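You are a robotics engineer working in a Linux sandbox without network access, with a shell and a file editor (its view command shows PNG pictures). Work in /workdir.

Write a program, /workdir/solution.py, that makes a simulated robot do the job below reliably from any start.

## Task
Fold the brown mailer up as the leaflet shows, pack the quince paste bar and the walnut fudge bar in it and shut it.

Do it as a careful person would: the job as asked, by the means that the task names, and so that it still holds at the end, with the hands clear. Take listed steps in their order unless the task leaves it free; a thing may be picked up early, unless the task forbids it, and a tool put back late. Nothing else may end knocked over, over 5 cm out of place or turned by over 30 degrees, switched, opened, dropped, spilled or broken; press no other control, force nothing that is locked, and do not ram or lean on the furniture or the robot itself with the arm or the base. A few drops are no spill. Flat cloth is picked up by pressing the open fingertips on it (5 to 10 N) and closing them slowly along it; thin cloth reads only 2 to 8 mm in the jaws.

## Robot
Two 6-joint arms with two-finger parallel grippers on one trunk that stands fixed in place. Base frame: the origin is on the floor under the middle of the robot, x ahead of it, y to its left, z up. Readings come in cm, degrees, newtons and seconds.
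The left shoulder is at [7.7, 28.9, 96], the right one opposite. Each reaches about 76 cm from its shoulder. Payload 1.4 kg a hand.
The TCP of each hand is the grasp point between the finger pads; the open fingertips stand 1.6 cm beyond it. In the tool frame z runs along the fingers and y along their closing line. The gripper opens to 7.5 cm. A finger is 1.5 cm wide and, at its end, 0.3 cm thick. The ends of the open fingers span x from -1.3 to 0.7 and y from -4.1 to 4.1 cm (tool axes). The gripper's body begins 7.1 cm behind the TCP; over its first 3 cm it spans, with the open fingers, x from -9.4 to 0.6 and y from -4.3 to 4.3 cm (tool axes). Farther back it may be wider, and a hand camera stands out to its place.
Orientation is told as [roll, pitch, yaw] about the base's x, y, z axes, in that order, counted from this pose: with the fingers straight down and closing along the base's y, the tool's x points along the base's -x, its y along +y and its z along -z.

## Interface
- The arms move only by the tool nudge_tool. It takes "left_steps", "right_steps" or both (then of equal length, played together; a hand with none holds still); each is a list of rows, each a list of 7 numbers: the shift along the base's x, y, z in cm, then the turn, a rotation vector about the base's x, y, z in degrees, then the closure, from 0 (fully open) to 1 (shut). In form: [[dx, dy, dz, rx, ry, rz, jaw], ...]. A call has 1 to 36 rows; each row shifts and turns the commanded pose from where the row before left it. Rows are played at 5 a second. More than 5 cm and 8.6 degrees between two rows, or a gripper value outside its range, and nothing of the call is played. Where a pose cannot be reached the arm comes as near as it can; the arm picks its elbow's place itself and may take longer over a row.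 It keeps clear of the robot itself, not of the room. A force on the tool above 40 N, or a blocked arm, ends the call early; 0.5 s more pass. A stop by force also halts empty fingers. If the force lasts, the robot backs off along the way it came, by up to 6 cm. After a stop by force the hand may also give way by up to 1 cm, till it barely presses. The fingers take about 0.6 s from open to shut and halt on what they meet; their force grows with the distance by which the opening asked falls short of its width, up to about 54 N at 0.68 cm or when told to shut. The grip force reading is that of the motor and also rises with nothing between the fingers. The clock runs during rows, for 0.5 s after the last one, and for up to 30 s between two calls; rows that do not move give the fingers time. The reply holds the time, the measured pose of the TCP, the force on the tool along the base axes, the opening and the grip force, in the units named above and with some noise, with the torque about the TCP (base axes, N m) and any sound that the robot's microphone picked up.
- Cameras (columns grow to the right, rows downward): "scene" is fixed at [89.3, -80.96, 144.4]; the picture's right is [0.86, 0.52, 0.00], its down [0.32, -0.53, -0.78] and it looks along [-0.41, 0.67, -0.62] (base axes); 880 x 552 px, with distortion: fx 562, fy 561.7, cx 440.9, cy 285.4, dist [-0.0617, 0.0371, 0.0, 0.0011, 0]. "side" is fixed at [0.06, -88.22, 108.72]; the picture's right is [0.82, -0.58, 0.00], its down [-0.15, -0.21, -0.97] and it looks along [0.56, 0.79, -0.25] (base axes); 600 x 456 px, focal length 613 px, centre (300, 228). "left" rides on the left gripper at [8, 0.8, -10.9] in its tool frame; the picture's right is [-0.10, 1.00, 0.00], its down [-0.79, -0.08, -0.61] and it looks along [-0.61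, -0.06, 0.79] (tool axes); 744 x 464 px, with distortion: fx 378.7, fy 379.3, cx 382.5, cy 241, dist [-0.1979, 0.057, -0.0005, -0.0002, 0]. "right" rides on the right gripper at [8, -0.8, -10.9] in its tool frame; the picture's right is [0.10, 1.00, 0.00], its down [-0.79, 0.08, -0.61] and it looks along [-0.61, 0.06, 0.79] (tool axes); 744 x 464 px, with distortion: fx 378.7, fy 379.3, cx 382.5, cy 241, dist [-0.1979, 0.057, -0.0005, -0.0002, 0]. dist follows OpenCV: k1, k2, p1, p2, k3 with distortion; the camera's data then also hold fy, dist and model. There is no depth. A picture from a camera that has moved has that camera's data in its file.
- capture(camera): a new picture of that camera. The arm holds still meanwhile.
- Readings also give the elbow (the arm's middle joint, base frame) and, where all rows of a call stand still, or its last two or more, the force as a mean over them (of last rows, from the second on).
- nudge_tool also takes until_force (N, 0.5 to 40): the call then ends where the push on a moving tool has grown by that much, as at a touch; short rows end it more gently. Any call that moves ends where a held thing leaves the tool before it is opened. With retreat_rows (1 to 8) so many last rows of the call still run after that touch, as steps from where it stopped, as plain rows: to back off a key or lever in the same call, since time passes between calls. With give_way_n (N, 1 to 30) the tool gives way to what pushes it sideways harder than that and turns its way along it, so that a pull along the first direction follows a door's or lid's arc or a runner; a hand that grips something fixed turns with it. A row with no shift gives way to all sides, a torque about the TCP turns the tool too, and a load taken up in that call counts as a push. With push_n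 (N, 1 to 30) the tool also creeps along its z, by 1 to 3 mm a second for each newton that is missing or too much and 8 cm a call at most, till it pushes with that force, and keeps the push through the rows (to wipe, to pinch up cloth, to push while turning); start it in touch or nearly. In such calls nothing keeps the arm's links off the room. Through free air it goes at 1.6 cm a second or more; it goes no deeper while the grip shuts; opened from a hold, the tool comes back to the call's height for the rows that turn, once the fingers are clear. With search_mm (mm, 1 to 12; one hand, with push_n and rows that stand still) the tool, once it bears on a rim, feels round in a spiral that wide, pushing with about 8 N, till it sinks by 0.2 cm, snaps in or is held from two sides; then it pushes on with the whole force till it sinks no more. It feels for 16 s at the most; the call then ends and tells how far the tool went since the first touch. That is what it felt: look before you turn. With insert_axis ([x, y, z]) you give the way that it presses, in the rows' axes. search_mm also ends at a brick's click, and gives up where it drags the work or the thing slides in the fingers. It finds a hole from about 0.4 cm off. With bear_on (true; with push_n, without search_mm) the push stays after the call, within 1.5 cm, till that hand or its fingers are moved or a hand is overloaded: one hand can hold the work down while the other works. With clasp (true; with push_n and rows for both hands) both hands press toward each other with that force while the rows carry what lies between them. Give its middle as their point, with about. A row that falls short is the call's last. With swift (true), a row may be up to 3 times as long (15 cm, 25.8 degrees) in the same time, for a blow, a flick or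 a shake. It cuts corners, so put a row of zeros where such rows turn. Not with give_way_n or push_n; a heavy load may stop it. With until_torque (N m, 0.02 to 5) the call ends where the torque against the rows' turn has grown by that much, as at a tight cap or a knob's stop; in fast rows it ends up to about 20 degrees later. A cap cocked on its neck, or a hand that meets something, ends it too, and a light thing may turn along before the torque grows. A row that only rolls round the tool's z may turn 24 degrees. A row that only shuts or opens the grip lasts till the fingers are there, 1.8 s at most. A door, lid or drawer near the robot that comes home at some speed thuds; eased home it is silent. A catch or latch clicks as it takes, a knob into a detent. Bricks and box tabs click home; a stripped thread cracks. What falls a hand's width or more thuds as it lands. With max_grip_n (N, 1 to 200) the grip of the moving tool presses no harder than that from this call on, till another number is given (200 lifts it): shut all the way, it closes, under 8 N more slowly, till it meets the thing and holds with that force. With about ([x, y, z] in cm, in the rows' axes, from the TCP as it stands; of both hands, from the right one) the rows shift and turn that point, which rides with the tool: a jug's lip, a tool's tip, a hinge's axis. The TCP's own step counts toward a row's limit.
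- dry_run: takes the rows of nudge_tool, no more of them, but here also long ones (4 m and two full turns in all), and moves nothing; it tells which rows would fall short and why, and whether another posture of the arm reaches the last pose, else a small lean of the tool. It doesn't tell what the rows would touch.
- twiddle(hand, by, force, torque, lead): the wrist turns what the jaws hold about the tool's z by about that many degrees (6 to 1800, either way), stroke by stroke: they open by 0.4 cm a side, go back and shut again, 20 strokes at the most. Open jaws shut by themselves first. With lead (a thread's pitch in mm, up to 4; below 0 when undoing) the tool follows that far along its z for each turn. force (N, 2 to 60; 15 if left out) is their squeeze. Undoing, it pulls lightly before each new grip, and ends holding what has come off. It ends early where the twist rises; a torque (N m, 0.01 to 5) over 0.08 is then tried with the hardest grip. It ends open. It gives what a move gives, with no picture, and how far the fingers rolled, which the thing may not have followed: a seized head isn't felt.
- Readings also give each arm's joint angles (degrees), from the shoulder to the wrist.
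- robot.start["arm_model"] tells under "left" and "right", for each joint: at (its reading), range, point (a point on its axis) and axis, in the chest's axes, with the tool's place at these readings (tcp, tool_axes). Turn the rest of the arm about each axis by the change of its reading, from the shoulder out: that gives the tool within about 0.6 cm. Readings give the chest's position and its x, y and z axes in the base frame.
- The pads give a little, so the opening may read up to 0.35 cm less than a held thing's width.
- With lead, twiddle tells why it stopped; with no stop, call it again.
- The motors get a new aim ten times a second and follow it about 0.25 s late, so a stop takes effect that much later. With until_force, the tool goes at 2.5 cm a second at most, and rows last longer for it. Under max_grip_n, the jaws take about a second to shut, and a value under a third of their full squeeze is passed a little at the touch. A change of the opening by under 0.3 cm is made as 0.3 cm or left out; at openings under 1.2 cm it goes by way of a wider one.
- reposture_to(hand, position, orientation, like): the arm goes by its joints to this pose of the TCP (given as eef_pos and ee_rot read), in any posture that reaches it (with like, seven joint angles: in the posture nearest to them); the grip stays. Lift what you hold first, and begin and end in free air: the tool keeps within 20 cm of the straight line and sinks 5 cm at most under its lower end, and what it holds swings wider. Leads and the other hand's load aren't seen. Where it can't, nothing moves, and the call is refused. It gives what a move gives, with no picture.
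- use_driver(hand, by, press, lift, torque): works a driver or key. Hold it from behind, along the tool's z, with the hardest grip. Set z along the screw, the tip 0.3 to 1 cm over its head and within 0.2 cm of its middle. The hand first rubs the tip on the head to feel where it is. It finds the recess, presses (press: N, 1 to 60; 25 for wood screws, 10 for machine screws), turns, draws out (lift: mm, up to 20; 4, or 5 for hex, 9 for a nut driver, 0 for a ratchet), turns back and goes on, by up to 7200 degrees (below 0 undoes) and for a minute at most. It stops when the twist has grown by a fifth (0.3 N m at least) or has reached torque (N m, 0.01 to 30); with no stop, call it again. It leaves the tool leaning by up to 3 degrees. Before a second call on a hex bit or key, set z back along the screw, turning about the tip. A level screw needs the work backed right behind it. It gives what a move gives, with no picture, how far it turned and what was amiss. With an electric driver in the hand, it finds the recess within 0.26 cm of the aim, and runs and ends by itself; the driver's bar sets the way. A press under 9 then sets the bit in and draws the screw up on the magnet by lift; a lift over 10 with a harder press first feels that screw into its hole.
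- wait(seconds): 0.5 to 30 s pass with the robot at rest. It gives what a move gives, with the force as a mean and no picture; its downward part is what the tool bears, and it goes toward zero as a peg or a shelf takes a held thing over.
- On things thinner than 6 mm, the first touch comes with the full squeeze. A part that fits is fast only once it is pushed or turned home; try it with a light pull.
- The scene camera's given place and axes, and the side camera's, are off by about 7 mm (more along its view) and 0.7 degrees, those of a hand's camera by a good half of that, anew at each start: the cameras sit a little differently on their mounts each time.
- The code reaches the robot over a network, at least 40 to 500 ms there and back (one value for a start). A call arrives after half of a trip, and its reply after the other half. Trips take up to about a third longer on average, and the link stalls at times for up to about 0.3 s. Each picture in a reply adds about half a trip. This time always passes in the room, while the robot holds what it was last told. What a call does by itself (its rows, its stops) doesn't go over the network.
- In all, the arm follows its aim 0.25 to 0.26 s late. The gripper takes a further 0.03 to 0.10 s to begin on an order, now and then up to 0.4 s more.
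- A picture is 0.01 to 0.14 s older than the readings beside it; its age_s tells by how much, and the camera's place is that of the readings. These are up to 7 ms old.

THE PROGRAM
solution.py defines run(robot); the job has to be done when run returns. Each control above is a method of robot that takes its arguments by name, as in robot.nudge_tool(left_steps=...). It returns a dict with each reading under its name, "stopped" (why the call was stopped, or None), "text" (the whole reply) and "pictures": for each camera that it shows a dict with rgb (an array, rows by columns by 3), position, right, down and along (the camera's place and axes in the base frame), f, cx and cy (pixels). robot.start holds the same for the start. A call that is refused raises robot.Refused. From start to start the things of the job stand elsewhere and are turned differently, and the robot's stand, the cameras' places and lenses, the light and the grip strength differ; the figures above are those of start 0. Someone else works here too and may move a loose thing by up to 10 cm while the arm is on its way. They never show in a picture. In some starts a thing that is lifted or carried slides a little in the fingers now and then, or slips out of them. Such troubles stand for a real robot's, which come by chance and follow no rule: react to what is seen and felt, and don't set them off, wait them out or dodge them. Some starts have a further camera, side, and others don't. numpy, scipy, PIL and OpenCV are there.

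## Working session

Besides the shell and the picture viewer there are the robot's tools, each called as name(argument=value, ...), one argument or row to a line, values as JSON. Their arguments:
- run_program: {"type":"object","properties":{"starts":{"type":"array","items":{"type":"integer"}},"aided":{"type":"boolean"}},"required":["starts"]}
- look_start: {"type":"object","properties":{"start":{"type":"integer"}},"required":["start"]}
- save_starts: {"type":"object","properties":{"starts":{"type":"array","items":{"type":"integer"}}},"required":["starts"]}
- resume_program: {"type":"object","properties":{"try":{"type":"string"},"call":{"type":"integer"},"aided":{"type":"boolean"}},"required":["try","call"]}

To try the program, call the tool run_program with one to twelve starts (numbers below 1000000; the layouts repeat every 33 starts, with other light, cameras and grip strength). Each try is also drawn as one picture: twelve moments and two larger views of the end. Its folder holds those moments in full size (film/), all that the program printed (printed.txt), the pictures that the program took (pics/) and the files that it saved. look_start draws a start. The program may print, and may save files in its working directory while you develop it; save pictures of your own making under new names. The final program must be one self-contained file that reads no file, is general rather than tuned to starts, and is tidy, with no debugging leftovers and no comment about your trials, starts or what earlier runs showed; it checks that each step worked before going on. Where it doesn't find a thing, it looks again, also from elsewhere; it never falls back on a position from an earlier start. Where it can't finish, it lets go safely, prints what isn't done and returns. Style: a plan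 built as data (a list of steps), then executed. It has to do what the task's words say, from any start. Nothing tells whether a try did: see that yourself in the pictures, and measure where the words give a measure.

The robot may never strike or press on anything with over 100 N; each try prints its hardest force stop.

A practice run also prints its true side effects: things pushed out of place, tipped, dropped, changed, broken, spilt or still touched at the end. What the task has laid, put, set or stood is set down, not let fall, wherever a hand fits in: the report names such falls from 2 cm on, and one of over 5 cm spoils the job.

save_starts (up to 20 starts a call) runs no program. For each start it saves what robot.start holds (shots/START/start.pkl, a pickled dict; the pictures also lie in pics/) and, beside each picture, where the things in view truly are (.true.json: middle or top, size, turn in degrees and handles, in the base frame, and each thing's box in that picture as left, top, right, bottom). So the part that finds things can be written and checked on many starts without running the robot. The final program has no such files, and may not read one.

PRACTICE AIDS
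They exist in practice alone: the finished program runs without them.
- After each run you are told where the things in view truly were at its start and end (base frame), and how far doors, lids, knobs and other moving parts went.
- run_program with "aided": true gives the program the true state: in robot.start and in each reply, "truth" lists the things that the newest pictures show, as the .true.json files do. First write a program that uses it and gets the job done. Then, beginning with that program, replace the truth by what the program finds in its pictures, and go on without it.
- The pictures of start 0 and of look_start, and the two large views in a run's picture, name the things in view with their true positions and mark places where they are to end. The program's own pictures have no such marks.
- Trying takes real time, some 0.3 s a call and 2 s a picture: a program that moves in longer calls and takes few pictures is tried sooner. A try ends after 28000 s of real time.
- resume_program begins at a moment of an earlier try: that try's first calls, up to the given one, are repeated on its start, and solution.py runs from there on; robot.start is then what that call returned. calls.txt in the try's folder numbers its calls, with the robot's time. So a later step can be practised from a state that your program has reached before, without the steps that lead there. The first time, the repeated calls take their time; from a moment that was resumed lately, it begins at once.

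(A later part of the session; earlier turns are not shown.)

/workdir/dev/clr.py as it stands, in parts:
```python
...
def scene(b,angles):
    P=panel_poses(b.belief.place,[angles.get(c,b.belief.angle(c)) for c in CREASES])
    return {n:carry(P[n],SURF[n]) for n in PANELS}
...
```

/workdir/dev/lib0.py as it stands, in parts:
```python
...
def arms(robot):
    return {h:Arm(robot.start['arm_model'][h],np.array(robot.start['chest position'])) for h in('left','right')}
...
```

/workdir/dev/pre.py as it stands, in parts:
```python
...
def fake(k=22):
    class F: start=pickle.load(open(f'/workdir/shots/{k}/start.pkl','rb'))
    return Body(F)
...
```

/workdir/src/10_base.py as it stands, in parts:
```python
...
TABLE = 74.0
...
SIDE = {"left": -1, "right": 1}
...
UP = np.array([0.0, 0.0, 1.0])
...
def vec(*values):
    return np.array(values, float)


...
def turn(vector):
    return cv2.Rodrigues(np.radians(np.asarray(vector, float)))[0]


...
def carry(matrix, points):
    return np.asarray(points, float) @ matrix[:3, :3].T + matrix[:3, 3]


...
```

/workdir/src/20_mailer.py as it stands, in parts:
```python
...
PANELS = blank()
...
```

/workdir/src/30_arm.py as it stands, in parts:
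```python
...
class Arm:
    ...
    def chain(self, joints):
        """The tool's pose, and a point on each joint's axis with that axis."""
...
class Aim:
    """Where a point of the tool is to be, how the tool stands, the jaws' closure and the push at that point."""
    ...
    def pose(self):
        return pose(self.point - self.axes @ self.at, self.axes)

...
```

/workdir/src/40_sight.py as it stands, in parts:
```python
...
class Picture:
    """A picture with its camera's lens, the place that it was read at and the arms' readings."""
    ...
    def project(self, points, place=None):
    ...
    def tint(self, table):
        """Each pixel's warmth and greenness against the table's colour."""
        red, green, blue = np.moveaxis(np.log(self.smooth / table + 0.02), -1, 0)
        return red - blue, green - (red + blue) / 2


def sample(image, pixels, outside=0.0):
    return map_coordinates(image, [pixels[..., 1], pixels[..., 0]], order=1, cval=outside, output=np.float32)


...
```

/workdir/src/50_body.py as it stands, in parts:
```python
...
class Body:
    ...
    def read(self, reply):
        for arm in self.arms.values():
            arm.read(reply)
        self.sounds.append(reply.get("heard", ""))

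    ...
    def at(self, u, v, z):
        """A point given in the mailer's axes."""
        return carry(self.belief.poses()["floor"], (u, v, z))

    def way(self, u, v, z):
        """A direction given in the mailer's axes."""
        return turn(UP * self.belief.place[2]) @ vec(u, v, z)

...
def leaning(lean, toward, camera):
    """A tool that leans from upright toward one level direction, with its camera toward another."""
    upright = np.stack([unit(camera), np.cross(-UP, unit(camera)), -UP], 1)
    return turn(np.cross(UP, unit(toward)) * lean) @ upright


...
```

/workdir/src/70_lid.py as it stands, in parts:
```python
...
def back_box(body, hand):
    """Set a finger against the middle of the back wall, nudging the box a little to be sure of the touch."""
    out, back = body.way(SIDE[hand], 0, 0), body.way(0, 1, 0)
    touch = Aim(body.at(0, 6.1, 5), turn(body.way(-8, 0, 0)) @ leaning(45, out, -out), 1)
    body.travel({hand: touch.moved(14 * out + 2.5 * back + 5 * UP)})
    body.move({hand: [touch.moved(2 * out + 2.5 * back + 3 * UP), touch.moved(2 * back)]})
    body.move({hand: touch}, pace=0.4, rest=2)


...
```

View /workdir/view/s.jpg

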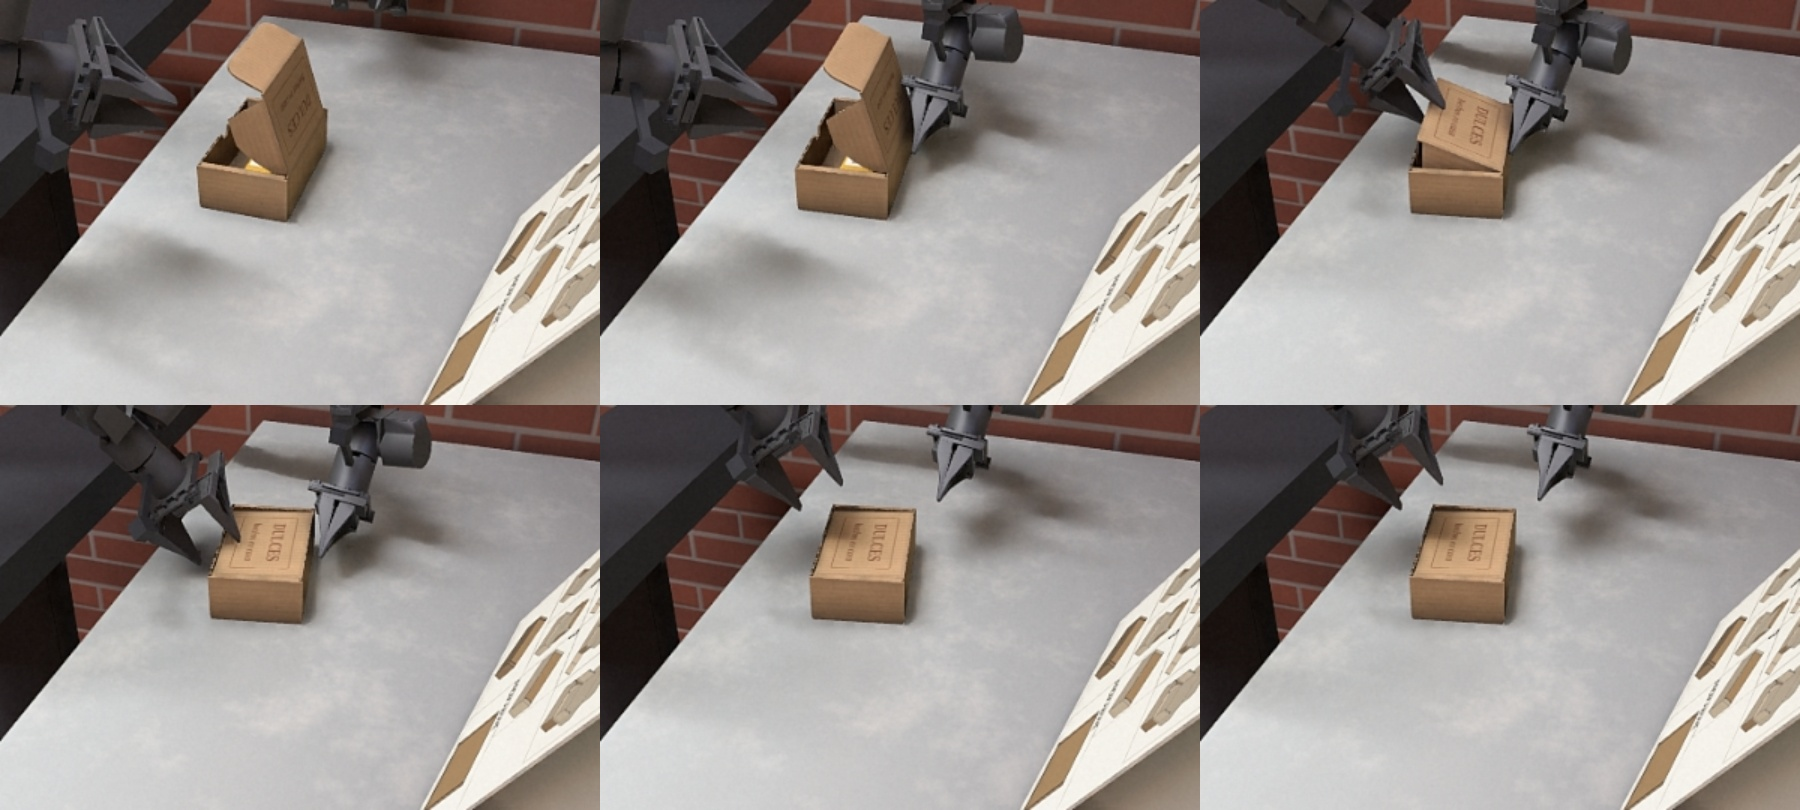

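```bash
cd /workdir
python3 - <<'E'
s=open('src/70_lid.py').read()
s=s.replace("touch = Aim(body.at(0, 6.1, 5), turn(body.way(-8, 0, 0)) @ leaning(45, out, -out), 1)","tool = turn(UP * 11 * SIDE[hand]) @ turn(body.way(-8, 0, 0)) @ leaning(45, out, -out)\n    touch = Aim(body.at(-SIDE[hand] * 1.5, 6.3, 4.6), tool, 1)")
open('src/70_lid.py','w').write(s)
E
cat src/40_sight.py; cat dev/e8.py dev/e10.py dev/e11.py; cat dev/off.py dev/bars0.py | head -60
```

```text
# ---------------------------------------------------------------- seeing

class Picture:
    """A picture with its camera's lens, the place that it was read at and the arms' readings."""

    def __init__(self, camera, shot, arms):
        self.camera, self.rgb = camera, shot["rgb"]
        self.reading = pose(shot["position"], squared(np.stack([shot["right"], shot["down"], shot["along"]], 1)))
        if camera in arms:
            self.reading = arms[camera].flex @ self.reading
        self.focal = vec(shot["f"], shot.get("fy", shot["f"]))
        self.centre = vec(shot["cx"], shot["cy"])
        self.dist = np.asarray(shot.get("dist", np.zeros(5)), float)
        self.hands = {name: (arm.joints, arm.reading, arm.opening) for name, arm in arms.items()}
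        self.smooth = cv2.GaussianBlur(self.rgb.astype(np.float32), (0, 0), 0.8)
        self.place = self.reading

    def project(self, points, place=None):
        place = self.place if place is None else place
        seen = (points - place[:3, 3]) @ place[:3, :3]
        flat = np.clip(seen[..., :2] / np.maximum(seen[..., 2:], 0.5), -3, 3)
        x, y = flat[..., 0], flat[..., 1]
        k1, k2, p1, p2 = self.dist[:4]
        r2 = np.minimum(x * x + y * y, 3)
        radial = 1 + k1 * r2 + k2 * r2 * r2
        return np.stack([x * radial + 2 * p1 * x * y + p2 * (r2 + 2 * x * x),
                         y * radial + p1 * (r2 + 2 * y * y) + 2 * p2 * x * y], -1) * self.focal + self.centre

    def blank_mask(self):
        return np.zeros(self.rgb.shape[:2], np.uint8)

    def tint(self, table):
        """Each pixel's warmth and greenness against the table's colour."""
        red, green, blue = np.moveaxis(np.log(self.smooth / table + 0.02), -1, 0)
        return red - blue, green - (red + blue) / 2


def sample(image, pixels, outside=0.0):
    return map_coordinates(image, [pixels[..., 1], pixels[..., 0]], order=1, cval=outside, output=np.float32)


def fill(mask, pixels):
    cv2.fillPoly(mask, [np.round(pixels * 4).astype(np.int32)], 1, shift=2)


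class Belief:
    """What is known, and how well, of the arms' flaws, the scene camera, the mailer's place and its creases."""
    FLAWS = {"left": slice(0, 18), "right": slice(18, 36)}
    SCENE, PLACE, ANGLES, JITTER = slice(36, 42), slice(42, 45), slice(45, 61), slice(61, 67)
    JITTER_SPREAD = vec(0.07, 0.07, 0.07, 0.12, 0.12, 0.12)

    def __init__(self, arms):
        self.arms = arms
        spread = np.r_[FLAW_SPREAD, FLAW_SPREAD, [0.8] * 6, [2, 2, 3], [0.2] * len(CREASES), self.JITTER_SPREAD]
        self.state, self.doubt = np.zeros(len(spread)), np.diag(spread ** 2)

    @property
    def place(self):
        return self.state[self.PLACE]

    def index(self, crease):
        return self.ANGLES.start + CREASES.index(crease)

    def angle(self, crease):
        return self.state[self.index(crease)]

    def spread(self, crease):
        return self.doubt[self.index(crease), self.index(crease)] ** 0.5

    def poses(self, state=None):
        state = self.state if state is None else state
        return panel_poses(state[self.PLACE], state[self.ANGLES])

    def reset(self, where, values, spread):
        """Forget some of the state and put a guess in its stead."""
        self.state[where] = values
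        self.doubt[where, :] = self.doubt[:, where] = 0
        index = np.arange(len(self.state))[where]
        self.doubt[index, index] = np.square(spread)

    def guess(self, crease, angle, spread):
        self.reset(self.index(crease), angle, spread)

    def loosen(self, shift, yaw):
        self.doubt[self.PLACE, self.PLACE] += np.diag(vec(shift, shift, yaw) ** 2)

    def camera_place(self, picture, state):
        if picture.camera not in HANDS:
            return picture.reading @ shifted(state[self.SCENE])
        flaws = state[self.FLAWS[picture.camera]]
        correction = self.arms[picture.camera].correction(picture.hands[picture.camera][0], flaws)
        return correction @ picture.reading @ shifted(flaws[12:]) @ shifted(state[self.JITTER])

    def camera_slope(self, picture, state):
        """How the camera shifts and turns with each number of the state."""
        slope, numbers = np.zeros((6, len(state))), np.arange(len(state))
        own = np.r_[numbers[self.FLAWS[picture.camera]], numbers[self.JITTER]] if picture.camera in HANDS \
            else numbers[self.SCENE]
        here = self.camera_place(picture, state)
        for i in own:
            there = self.camera_place(picture, state + 0.1 * (numbers == i))
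            slope[:, i] = 10 * np.r_[there[:3, 3] - here[:3, 3], np.radians(turn_between(here[:3, :3], there[:3, :3]))]
        return slope

    def hands_mask(self, picture):
        mask = picture.blank_mask()
        for name, (joints, reading, opening) in picture.hands.items():
            tool = self.arms[name].correction(joints, self.state[self.FLAWS[name]]) @ reading
            for part in hand_parts(opening)[:3 if name == picture.camera else 4]:
                shares = np.linspace(0, 1, 6)[:, None, None, None]
                points = carry(tool, (part[:, None] * shares + part * (1 - shares)).reshape(-1, 3))
                points = points[(points - picture.place[:3, 3]) @ picture.place[:3, 2] > 2]
                if len(points) > 2:
                    fill(mask, cv2.convexHull(picture.project(points).astype(np.float32)))
        return cv2.dilate(mask, np.ones((13, 13), np.uint8))

    def mailer_mask(self, picture, poses):
        mask = picture.blank_mask()
        for name, panel in PANELS.items():
            for face in (-1, 1):
                fill(mask, picture.project(carry(poses[name], panel.rim + UP * face * BOARD / 2)))
        return mask

    def card_map(self, picture):
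        """How much each pixel looks like brown card (1) and unlike it (0); not a number where the hands hide it."""
        hidden = self.hands_mask(picture) > 0
        place = self.place
        grid = np.mgrid[-26:27:1.5, -26:27:1.5].reshape(2, -1).T + place[:2]
        pixels = picture.project(np.c_[grid, np.full(len(grid), TABLE)])
        pixels = pixels[sample(hidden.astype(np.uint8), pixels, 1) == 0].astype(int)
        colours = picture.smooth[pixels[:, 1], pixels[:, 0]] + 1
        warmth = np.log(colours[:, 0] / colours[:, 2])
        grey = colours[(abs(warmth) < 0.27) & (colours.mean(1) > 60) & (colours.max(1) < 250)]
        table = np.median(grey / grey.mean(1, keepdims=True), 0) * 150 if len(grey) > 10 else vec(150, 150, 150)
        warmth, greenness = picture.tint(table)
        card = np.clip(warmth / 0.42, 0, 1) * np.clip((0.15 - abs(greenness)) / 0.06, 0, 1)
        return np.where(hidden, np.nan, card)

    def silhouette(self, picture, poses):
        """The mailer's edges that stand against the background: points, panels, pixels and outward normals."""
        points, owners, alongs, outs = [], [], [], []
        for name, panel in PANELS.items():
            axes = poses[name][:3, :3]
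            for face in (-1, 1):
                rim = carry(poses[name], panel.rim + UP * face * BOARD / 2)
                out, sight = np.cross(panel.along, UP) @ axes.T, rim - picture.place[:3, 3]
                keep = ((sight * out).sum(1) * (sight @ axes[:, 2] * face) < 0) & (sight @ picture.place[:3, 2] > 3)
                points.append(rim[keep])
                owners += [name] * keep.sum()
                alongs.append(panel.along[keep] @ axes.T)
                outs.append(out[keep] + axes[:, 2] * face)
        points, alongs, outs = np.vstack(points), np.vstack(alongs), np.vstack(outs)
        pixels = picture.project(points)
        normals = unit(picture.project(points + 0.05 * alongs) - pixels) @ [[0, 1], [-1, 0]]
        normals *= np.sign(((picture.project(points + 0.05 * outs) - pixels) * normals).sum(1, keepdims=True))
        mask = self.mailer_mask(picture, poses)
        free = sample(mask, pixels[:, None] + normals[:, None] * [[2.5], [4.5]], 1).max(1) < 0.5
        return points[free], np.array(owners)[free], pixels[free], normals[free]

    def edge_slopes(self, picture, state, poses, points, owners, normals):
        """By how many pixels each edge point moves outward with each number of the state."""
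        pixels = picture.project(points)
        pull = np.stack([((picture.project(points + 0.01 * axis) - pixels) * normals).sum(1) * 100
                         for axis in np.eye(3)], 1)
        slopes = -np.c_[pull, np.cross(points - picture.place[:3, 3], pull)] @ self.camera_slope(picture, state)
        slopes[:, self.PLACE] = np.c_[pull[:, :2], np.radians(np.cross(points - poses["floor"][:3, 3], pull)[:, 2])]
        for name in set(owners):
            own = owners == name
            for crease in hangs_on(name):
                pivot, axis = carry(poses[crease], PANELS[crease].pivot), poses[crease][:3, :3] @ PANELS[crease].axis
                slopes[own, self.index(crease)] = np.radians(np.cross(points[own] - pivot, pull[own]) @ axis)
        return slopes

    def fit(self, picture):
        """Fit the state to the mailer's outline. Gives it with its doubt, and per panel the edge points seen and met."""
        self.reset(self.JITTER, 0, self.JITTER_SPREAD)
        state, sure = self.state.copy(), np.linalg.inv(self.doubt)
        picture.place = self.camera_place(picture, state)
        card = self.card_map(picture)
        for reach in (48, 32, 20, 12, 8, 5, 4, 3):
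            picture.place, poses = self.camera_place(picture, state), self.poses(state)
            points, owners, pixels, normals = self.silhouette(picture, poses)
            slopes = self.edge_slopes(picture, state, poses, points, owners, normals)
            leeway = np.minimum(reach, 3 + 3 * np.sqrt(((slopes @ self.doubt) * slopes).sum(1)))
            offsets, clear, found = find_edges(card, pixels, normals, leeway)
            start = state.copy()
            for softness in np.geomspace(max(1, reach / 2), max(0.8, reach / 10), 6):
                misses = offsets - slopes @ (state - start)
                weights = found / (1 + (misses / softness) ** 2) / max(2, reach / 4) ** 2
                evidence = (slopes.T * weights) @ slopes
                state = start + np.linalg.solve(sure + evidence,
                                                slopes.T @ (weights * offsets) + sure @ (self.state - start))
        picture.place = self.camera_place(picture, state)
        met = found & (abs(misses) < 2)
        tally = {name: vec(clear[owners == name].sum(), met[owners == name].sum()) for name in PANELS}
        return state, np.linalg.inv(sure + evidence), tally

    def accept(self, state, doubt):
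        self.state, self.doubt = state, (doubt + doubt.T) / 2
        for name, arm in self.arms.items():
            arm.flaws = state[self.FLAWS[name]].copy()

    def see_fingertips(self, picture):
        """Learn how a hand's camera sits on its mount from where it shows the two fingertips."""
        _, tool, opening = picture.hands[picture.camera]
        mount = np.arange(len(self.state))[self.FLAWS[picture.camera]][12:]
        for side in (-1, 1):
            corner = carry(tool, (0.62, side * (opening / 2 + 0.1), 1.58))
            expected = picture.project(corner, picture.reading @ shifted(self.state[mount]))
            seen = find_fingertip(picture, expected)
            if seen is None:
                continue
            slopes = np.zeros((2, len(self.state)))
            for i, change in zip(mount, 0.1 * np.eye(6)):
                moved = picture.project(corner, picture.reading @ shifted(self.state[mount] + change))
                slopes[:, i] = 10 * (moved - expected)
            doubt = slopes @ self.doubt @ slopes.T + 2.5 ** 2 * np.eye(2)
            if (seen - expected) @ np.linalg.solve(doubt, seen - expected) < 12:
                gain = self.doubt @ slopes.T @ np.linalg.inv(doubt)
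                self.accept(self.state + gain @ (seen - expected), self.doubt - gain @ slopes @ self.doubt)


def find_edges(card, pixels, normals, leeway):
    """Along each normal, the offset of the likeliest step from card to background; whether in view; whether found."""
    reach = int(leeway.max(initial=1)) + 5
    steps = np.arange(-reach, reach + 1)
    line = sample(card, pixels[:, None] + steps[:, None] * normals[:, None], np.nan)
    drop = (line[:, :-6] + line[:, 1:-5] + line[:, 2:-4] - line[:, 4:-2] - line[:, 5:-1] - line[:, 6:]) / 3
    steps, rows = steps[3:-3], np.arange(len(pixels))
    clear = np.isfinite(drop[:, reach - 3])
    drop = np.nan_to_num(drop)
    best = np.argmax(drop * np.clip(1 - 0.4 * (steps / leeway[:, None]) ** 2, 0, 1), 1).clip(1, len(steps) - 2)
    before, peak, after = drop[rows, best - 1], drop[rows, best], drop[rows, best + 1]
    offsets = steps[best] + np.clip(0.5 * (before - after) / np.minimum(before - 2 * peak + after, -1e-3), -1, 1)
    return offsets, clear, (peak > 0.35) & (abs(offsets) <= leeway)


def find_fingertip(picture, expected):
    """The top of the dark finger near a pixel, or None."""
    x, y = (expected - 25).astype(int)
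    patch = picture.smooth[y:y + 60, x:x + 51].max(2)
    dark, behind = np.percentile(patch[50:], 15), np.percentile(patch[:8], 20)
    _, labels = cv2.connectedComponents((patch < (dark + behind) / 2).astype(np.uint8))
    rows, columns = np.nonzero(labels == np.bincount(labels[-1][labels[-1] > 0], minlength=2).argmax())
    if behind < dark + 35 or not len(rows) or rows.min() == 0 or np.ptp(columns[rows <= rows.min() + 3]) > 12:
        return None
    return vec(x + columns[rows <= rows.min() + 2].mean(), y + rows.min() - 0.5)


def shove(b,hand,a,z):
    R=in_box(hand,15,15); b.travel({hand:Aim(vec(*a,82),R,1)}); b.move({hand:[Aim(vec(*a,74.9),R,1),Aim(vec(*z,74.9),R,1),Aim(vec(*z,82),R,1)]},pace=1.5)
def run(robot):
    s,b=boot(robot); verbose(b,s)
    q=s.T['quince paste bar']['centre']; shove(b,'left',(q[0],15),(q[0],40)); b.look(); s.mark('A')
    raise_front_wall(b); s.mark('front')
    raise_back_wall(b); b.look(); s.mark('back')
    squeeze_walls(b); b.look(); s.mark('walls')
    b.move({'left':Aim(vec(34,28,88),in_box('left'),1)})
    turn_by_front_wall(b,'right',vec(41,0,-90)); b.look()
    turn_by_front_wall(b,'right',vec(41,0,-90)); b.look(); s.mark('B')

def run(robot):
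    s,b=boot(robot); verbose(b,s); Q(b); b.sounds=[]
    lock_flap(b,'right'); b.look(); print(tab(s)); s.mark('one')
    hand='left'; hold_floor(b,'right')
    b.travel({hand:Aim(b.at(SIDE[hand]*23,0,9),astride(b,hand,15,0),0.55)})
    pry_flap(b,hand); b.look(); s.mark('pried'); Q(b,0)
    roll_flap(b,hand); b.look(); print(tab(s),tab(s,'left')); s.mark('two')

def bar_of(s,b,name,hand):
    t=s.T[name]; return Bar(name,vec(*t['size']),hand,np.r_[t['centre'][:2],t['yaw']]+b.gauge)
def run(robot):
    s,b=boot(robot); verbose(b,s); print(b.gauge)
    b.move({'right':Aim(vec(34,-30,90),in_box('right'),1)},pace=3); b.look()
    q=bar_of(s,b,'quince paste bar','left'); f=bar_of(s,b,'walnut fudge bar','right')
    b.move({'left':replace(b.arms['left'].aim,point=vec(36,24,88))},pace=3)
    pack_bar(b,q,BOARD); b.look(); print(s.T[q.name]); s.mark('quince')
    pack_bar(b,f,BOARD+1.9); b.look(); print(s.T[f.name]); s.mark('bars')
import pickle,glob
exec(''.join(open(f).read() for f in sorted(glob.glob('/workdir/src/*.py'))))
np.set_printoptions(precision=2, suppress=True, linewidth=200)
class Fake:
    def __init__(s,k=22): s.start=pickle.load(open(f'/workdir/shots/{k}/start.pkl','rb'))
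exec(open('/workdir/dev/off.py').read())
import json
def truth(k):
    T={}
    for f in glob.glob(f'/workdir/shots/{k}/pics/*.true.json'):
        d=json.load(open(f))
        for t in (d if isinstance(d,list) else d.get('things',d)): T[t['name']]=t
    return T
if __name__=='__main__':
  for k in range(33):
    T=truth(k); b=Body(Fake(k)); o=[]
    for n,h in(('quince paste bar','left'),('walnut fudge bar','right')):
        if n not in T: o.append('---- none'); continue
        t=T[n]; c=vec(*t['centre'][:2],74.45); e=bearing(t['yaw']); home=homeward(b,h,c); e*=np.sign(e@home)
        ok=[l for l in(0,10,20,30,40,48) if b.reaches({h:[Aim(c+3*UP,leaning(l,e,e),0),Aim(c,leaning(l,e,e),0)]},3)]
        o.append('(%.0f,%.0f) r%.0f a%2.0f %-22s %s'%(*c[:2],np.linalg.norm(level(b.arms[h].points[0]-c)),np.degrees(np.arccos(e@home)),ok,t['size']))
    print(k,' | '.join(o))
```

```bash
cd /workdir; ls shots/3 shots/3/pics; python3 - <<'E'
import cv2,glob,numpy as np
ims=[]
for k in (0,3,5,8,10,13,19,24,31):
    f=glob.glob(f'shots/{k}/pics/*scene.png')[0]; im=cv2.resize(cv2.imread(f),None,fx=.72,fy=.72); cv2.putText(im,str(k),(8,24),0,.8,(0,0,255),2); ims.append(im)
cv2.imwrite('view/s.jpg',np.vstack([np.hstack(ims[i:i+3]) for i in (0,3,6)]))
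E
```

```text
shots/3:
pics
start.pkl

shots/3/pics:
000_left.json
000_left.png
000_left.true.json
000_right.json
000_right.png
000_right.true.json
000_scene.json
000_scene.png
000_scene.true.json
000_side.json
000_side.png
000_side.true.json
```

View /workdir/view/s.jpg

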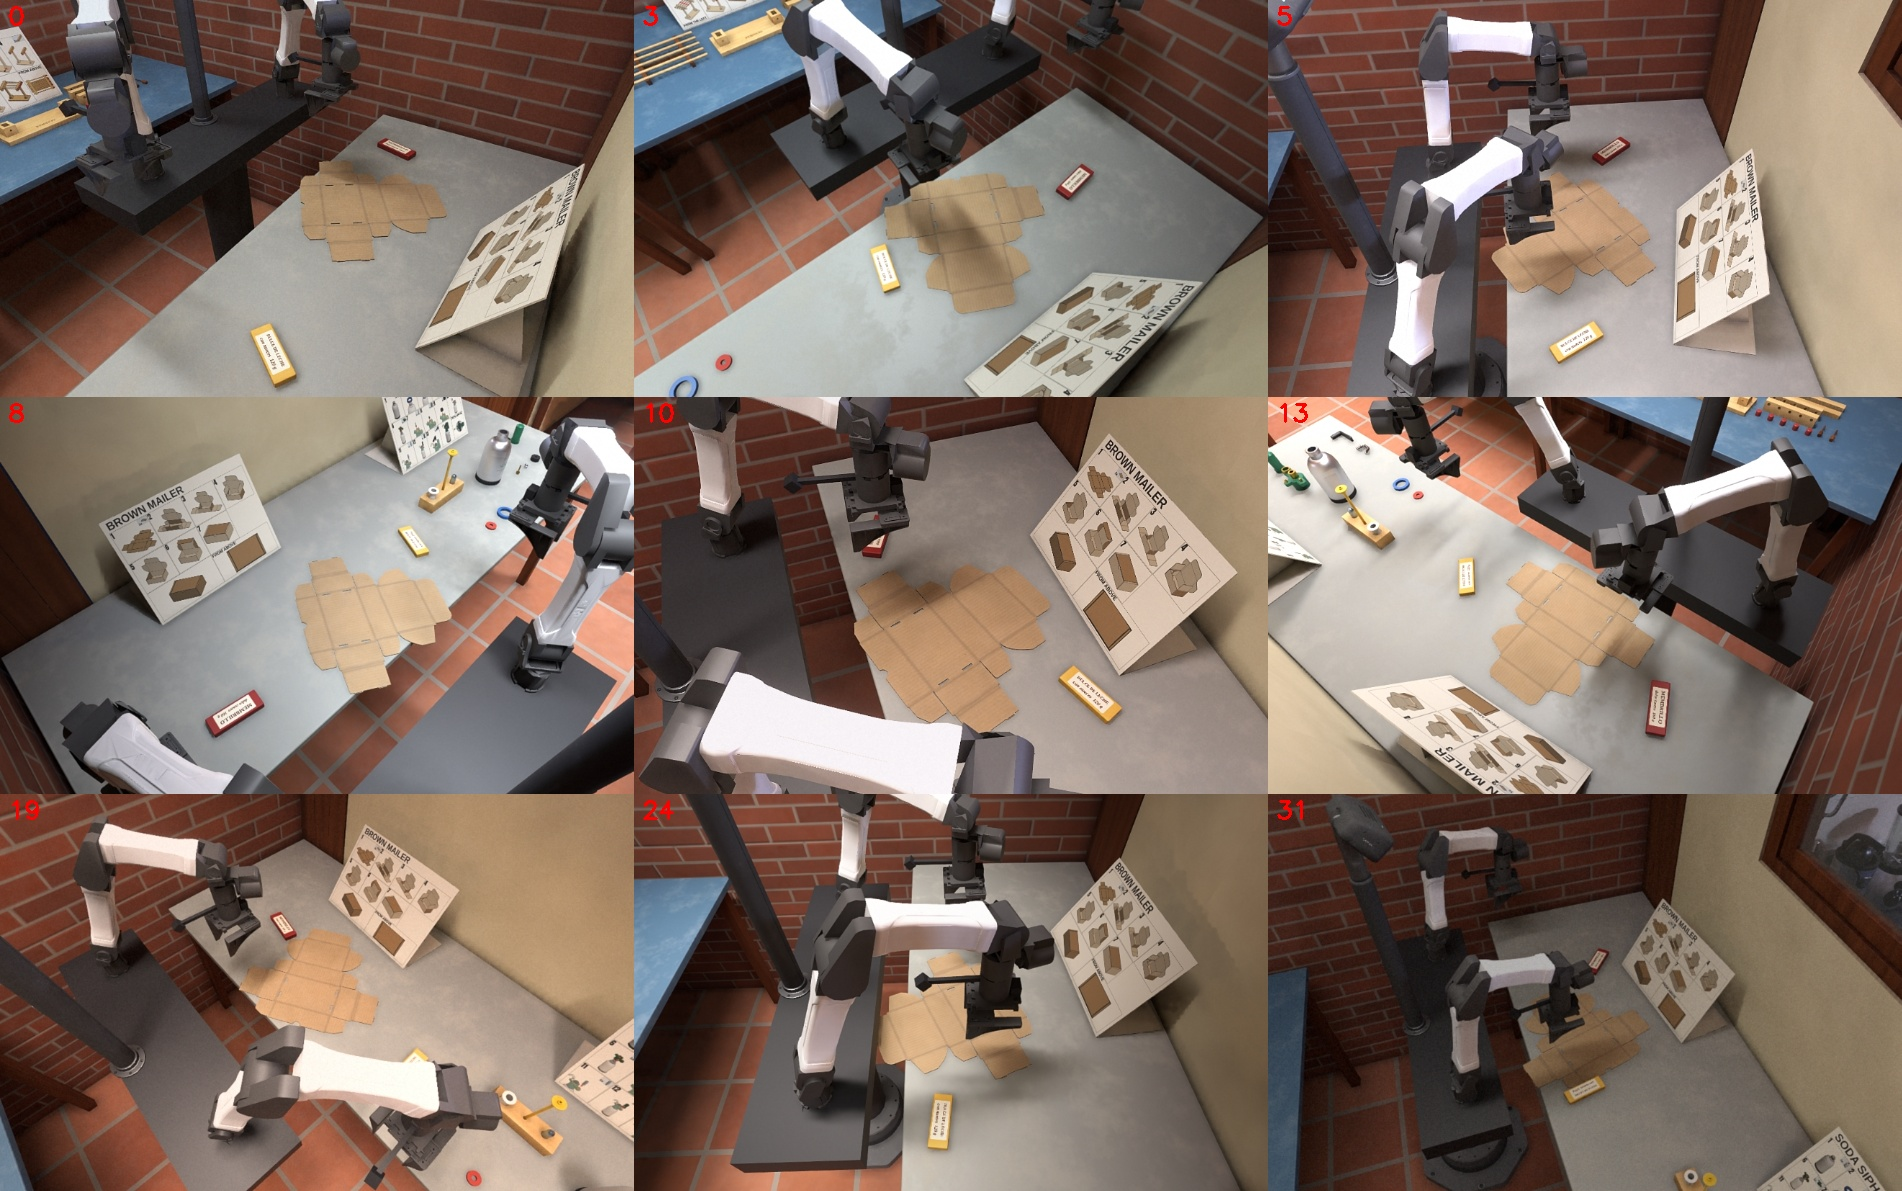

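```bash
cd /workdir; cat >> dev/pre.py <<'E'
import json
def truth(k):
    T={}
    for f in glob.glob(f'/workdir/shots/{k}/pics/*.true.json'):
        d=json.load(open(f))
        for t in (d if isinstance(d,list) else d.get('things',d)): T[t['name']]=t
    return T
E
cat > /tmp/c.py <<'E'
exec(open('/workdir/dev/pre.py').read())
rows=[]
for k in range(33):
    T=truth(k); b=fake(k); m=T['brown mailer']
    if m.get('tilt',0)>0.5 or abs(m['centre'][2]-74.1)>.15: print(k,m)
    P=Picture('scene',b.robot.start['pictures']['scene'],b.arms)
    g=np.mgrid[34:60:1.5,-45:45:1.5].reshape(2,-1).T; px=P.project(np.c_[g,np.full(len(g),TABLE)]); c=np.stack([sample(P.smooth[...,i],px) for i in range(3)],1)+1
    w=np.log(c[:,0]/c[:,2]); grey=c[(abs(w)<.27)&(c.mean(1)>60)&(c.max(1)<250)]; table=np.median(grey/grey.mean(1,keepdims=True),0)*150
    W,G=P.tint(table)
    def st(pts):
        px=P.project(np.array(pts,float)); return np.median(sample(W,px)),np.median(sample(G,px))
    o=[]
    F=pose((*m['centre'][:2],74.3),turn(UP*m['yaw'])); o+=st(carry(F,[(u,v,0) for u in range(-7,8,2) for v in range(-9,25,2)]))
    for n in('quince paste bar','walnut fudge bar'):
        if n in T and T[n].get('box') :
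            t=T[n]; px=P.project(vec(*t['centre'])).astype(int); s=np.s_[max(px[1]-22,0):px[1]+22,max(px[0]-22,0):px[0]+22]; w,g=W[s].ravel(),G[s].ravel()
            if len(w)<50: o+=[np.nan]*2; continue
            i=np.argsort(g if n[0]=='q' else -w)[:90]; o+=[np.median(w[i]),np.median(g[i])]
        else: o+=[np.nan]*2
    rows.append(o); print(k,np.round(table),'%.2f %.2f | %.2f %.2f | %.2f %.2f'%tuple(o))
E
python3 /tmp/c.py
```

```text
0 [153. 151. 145.] 0.42 0.03 | 1.16 -0.54 | 0.78 0.19
1 [164. 148. 138.] 0.39 0.03 | 0.97 -0.53 | 0.83 0.14
2 [163. 150. 136.] 0.34 0.03 | 1.04 -0.48 | nan nan
3 [149. 153. 149.] 0.44 0.02 | 1.03 -0.50 | nan nan
4 [156. 149. 145.] 0.39 0.03 | 0.50 -0.16 | 0.05 -0.03
5 [155. 148. 147.] 0.40 0.02 | 1.07 -0.52 | 0.76 0.19
6 [168. 151. 131.] 0.44 0.04 | 0.79 -0.31 | nan nan
7 [162. 150. 138.] 0.45 0.03 | 1.26 -0.56 | 0.86 0.21
8 [148. 151. 152.] 0.38 0.02 | 0.93 -0.45 | nan nan
9 [161. 152. 137.] 0.41 0.03 | 1.18 -0.53 | 0.91 0.20
10 [162. 148. 139.] 0.40 0.03 | 1.13 -0.52 | nan nan
11 [157. 152. 141.] 0.43 0.03 | 1.15 -0.50 | nan nan
12 [151. 153. 146.] 0.38 0.03 | 1.09 -0.50 | 0.66 0.15
13 [155. 150. 145.] 0.38 0.03 | 0.69 -0.29 | 0.75 0.25
14 [161. 150. 139.] 0.44 0.03 | 1.36 -0.56 | 0.83 0.17
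15 [159. 148. 143.] -0.01 0.02 | 1.02 -0.53 | 0.46 0.16
16 [153. 151. 146.] 0.38 0.02 | 1.17 -0.60 | 0.73 0.17
17 [160. 150. 140.] 0.43 0.03 | 0.94 -0.39 | 1.08 0.25
18 [160. 151. 139.] 0.44 0.03 | 0.23 -0.11 | nan nan
19 [167. 149. 134.] 0.39 0.02 | 1.06 -0.48 | 0.29 0.10
20 [159. 151. 139.] 0.41 0.03 | 0.97 -0.40 | nan nan
21 [166. 149. 135.] 0.40 0.04 | 1.05 -0.55 | 0.70 0.18
22 [152. 149. 149.] 0.37 0.02 | 1.10 -0.51 | 0.95 0.21
23 [163. 149. 139.] 0.38 0.03 | 1.25 -0.53 | 1.08 0.26
24 [159. 151. 141.] 0.35 0.03 | -0.02 -0.08 | nan nan
25 [162. 149. 139.] 0.46 0.03 | 0.16 -0.09 | 0.78 0.15
26 [168. 151. 131.] 0.34 0.03 | 1.33 -0.52 | 1.32 0.33
27 [161. 149. 140.] 0.41 0.03 | 0.99 -0.50 | 0.82 0.22
28 [164. 150. 136.] 0.30 0.04 | 1.04 -0.41 | nan nan
29 [163. 151. 136.] 0.15 -0.01 | 1.08 -0.49 | 0.97 0.25
30 [157. 153. 141.] 0.40 0.03 | 1.15 -0.52 | 0.76 0.17
31 [160. 150. 139.] 0.42 0.02 | nan nan | nan nan
32 [164. 151. 135.] 0.39 0.03 | 0.18 -0.07 | 1.02 0.23
```

```bash
cd /workdir; python3 - <<'E'
import cv2,glob,numpy as np
a=cv2.imread(glob.glob('shots/31/pics/*scene.png')[0])[220:440,300:560]
b=cv2.imread(glob.glob('shots/3/pics/*right.png')[0]); c=cv2.imread(glob.glob('shots/22/pics/*left.png')[0])
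a=cv2.resize(a,(548,464))
cv2.imwrite('view/s.jpg',np.hstack([a,b,c]))
E
cat > /tmp/c.py <<'E'
exec(open('/workdir/dev/pre.py').read())
b=fake(22); a=b.arms['right']; print(a.chain(a.joints)[1], a.chain(a.joints)[2], a.reading)
T=truth(31); print(T['walnut fudge bar'],T['brown mailer'])
for k in range(33):
    T=truth(k); m=T['brown mailer']; F=np.linalg.inv(pose((*m['centre'][:2],74),turn(UP*m['yaw']))); rim=np.vstack([p.rim for p in PANELS.values()])[:,:2]; o=[]
    for n in('quince paste bar','walnut fudge bar'):
        if n not in T: o.append('none'); continue
        t=T[n]; P=carry(F@pose(t['centre'],turn(UP*t['yaw'])),[(u,v,0) for u in np.linspace(-6.4,6.4,9) for v in (-2.25,2.25)])[:,:2]
        o.append('(%.0f %.0f y%.0f z%.1f) gap %.1f'%(*t['centre'][:2],t['yaw'],t['centre'][2],np.linalg.norm(P[:,None]-rim,axis=2).min()))
    print(k,o)
E
python3 /tmp/c.py
```

```text
[[  6.  -30.   91.9]
 [  7.2 -31.6  96. ]
 [  7.7 -32.3 122.4]
 [ 22.9 -52.3 125. ]
 [ 25.3 -55.5 117.6]
 [ 22.9 -52.4 114. ]] [[ 0.   0.   1. ]
 [ 0.8  0.6  0. ]
 [ 0.8  0.6  0. ]
 [ 0.8  0.6  0. ]
 [-0.6  0.8 -0. ]
 [-0.  -0.  -1. ]] [[ -1.    0.   -0.   18.5]
 [  0.    1.   -0.  -52.5]
 [  0.   -0.   -1.  101. ]
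 [  0.    0.    0.    1. ]]
{'name': 'walnut fudge bar', 'centre': [40.5, -32.8, 74.8], 'size': [12.5, 4.4, 1.7], 'yaw': -169.0, 'tilt': 0, 'foot_top_z': [74.0, 75.7]} {'name': 'brown mailer', 'centre': [47.2, -16.6, 74.1], 'size': [18.6, 11.3, 0.3], 'yaw': 15.0, 'tilt': 0, 'foot_top_z': [74.0, 74.3], 'box': [-7, 242, 41, 303]}
0 ['(48 34 y-13 z74.9) gap 8.7', '(59 -49 y-31 z74.8) gap 22.6']
1 ['(46 26 y-127 z74.9) gap 6.9', '(46 -40 y-36 z74.8) gap 7.7']
2 ['(44 30 y-59 z74.9) gap 1.2', '(51 -36 y-159 z74.8) gap 11.4']
3 ['(55 19 y-84 z74.9) gap 5.3', '(42 -39 y-17 z74.8) gap 1.6']
4 ['(48 38 y-104 z74.9) gap 9.8', '(42 -31 y7 z74.8) gap 7.6']
5 ['(56 47 y38 z74.9) gap 7.2', '(39 -17 y27 z74.8) gap 11.4']
6 ['(42 17 y4 z74.9) gap 10.2', '(43 -37 y7 z74.8) gap 0.4']
7 ['(44 21 y9 z74.9) gap 5.4', '(37 -42 y-171 z74.8) gap 8.6']
8 ['(48 18 y82 z74.9) gap 16.3', '(55 -56 y-24 z74.8) gap 7.1']
9 ['(42 19 y-173 z74.9) gap 0.7', '(49 -30 y-146 z74.8) gap 0.2']
10 ['(38 34 y62 z74.9) gap 4.8', '(66 -21 y-69 z74.8) gap 7.9']
11 ['(40 36 y-133 z74.9) gap 3.1', '(48 -34 y69 z74.8) gap 15.9']
12 ['(34 22 y-22 z74.9) gap 3.9', '(46 -36 y45 z74.8) gap 5.0']
13 ['(42 22 y25 z74.9) gap 5.3', '(42 -42 y-134 z74.8) gap 9.0']
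14 ['(46 34 y-165 z74.9) gap 2.2', '(45 -30 y74 z74.8) gap 9.6']
15 ['(38 28 y172 z74.9) gap 3.6', '(40 -38 y62 z74.8) gap 9.9']
16 ['(44 40 y-162 z74.9) gap 12.2', '(50 -37 y20 z74.8) gap 15.7']
17 ['(54 33 y165 z74.9) gap 17.0', '(58 -26 y-170 z74.8) gap 1.9']
18 ['(38 36 y-143 z74.9) gap 4.5', '(40 -25 y44 z74.8) gap 8.5']
19 ['(60 19 y-102 z74.9) gap 1.4', '(52 -47 y1 z74.8) gap 14.4']
20 ['(58 23 y-168 z74.9) gap 11.0', '(44 -44 y152 z74.8) gap 6.6']
21 ['(34 28 y-61 z74.9) gap 18.0', '(41 -46 y-61 z74.8) gap 0.6']
22 ['(35 20 y-131 z74.9) gap 4.1', '(43 -50 y-104 z74.8) gap 13.7']
23 ['(36 19 y92 z74.9) gap 3.7', '(45 -36 y-97 z74.8) gap 0.2']
24 ['(46 38 y5 z74.9) gap 13.5', '(31 -32 y-98 z74.8) gap 6.2']
25 ['(39 33 y-51 z74.9) gap 1.7', '(50 -24 y35 z74.8) gap 6.4']
26 ['(37 18 y-18 z74.9) gap 2.7', '(42 -43 y162 z74.8) gap 10.2']
27 ['(45 21 y-72 z74.9) gap 1.6', '(50 -38 y-87 z74.8) gap 3.4']
28 ['(41 28 y-173 z74.9) gap 2.4', '(28 -37 y-40 z74.8) gap 10.4']
29 ['(50 31 y-150 z74.9) gap 4.3', '(60 -31 y145 z74.8) gap 9.2']
30 ['(43 36 y-150 z74.9) gap 3.4', '(44 -32 y-103 z74.8) gap 7.8']
31 ['(63 20 y48 z74.9) gap 9.3', '(40 -33 y-169 z74.8) gap 0.1']
32 ['(44 34 y-155 z74.9) gap 18.8', '(44 -36 y-166 z74.8) gap 1.7']
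```

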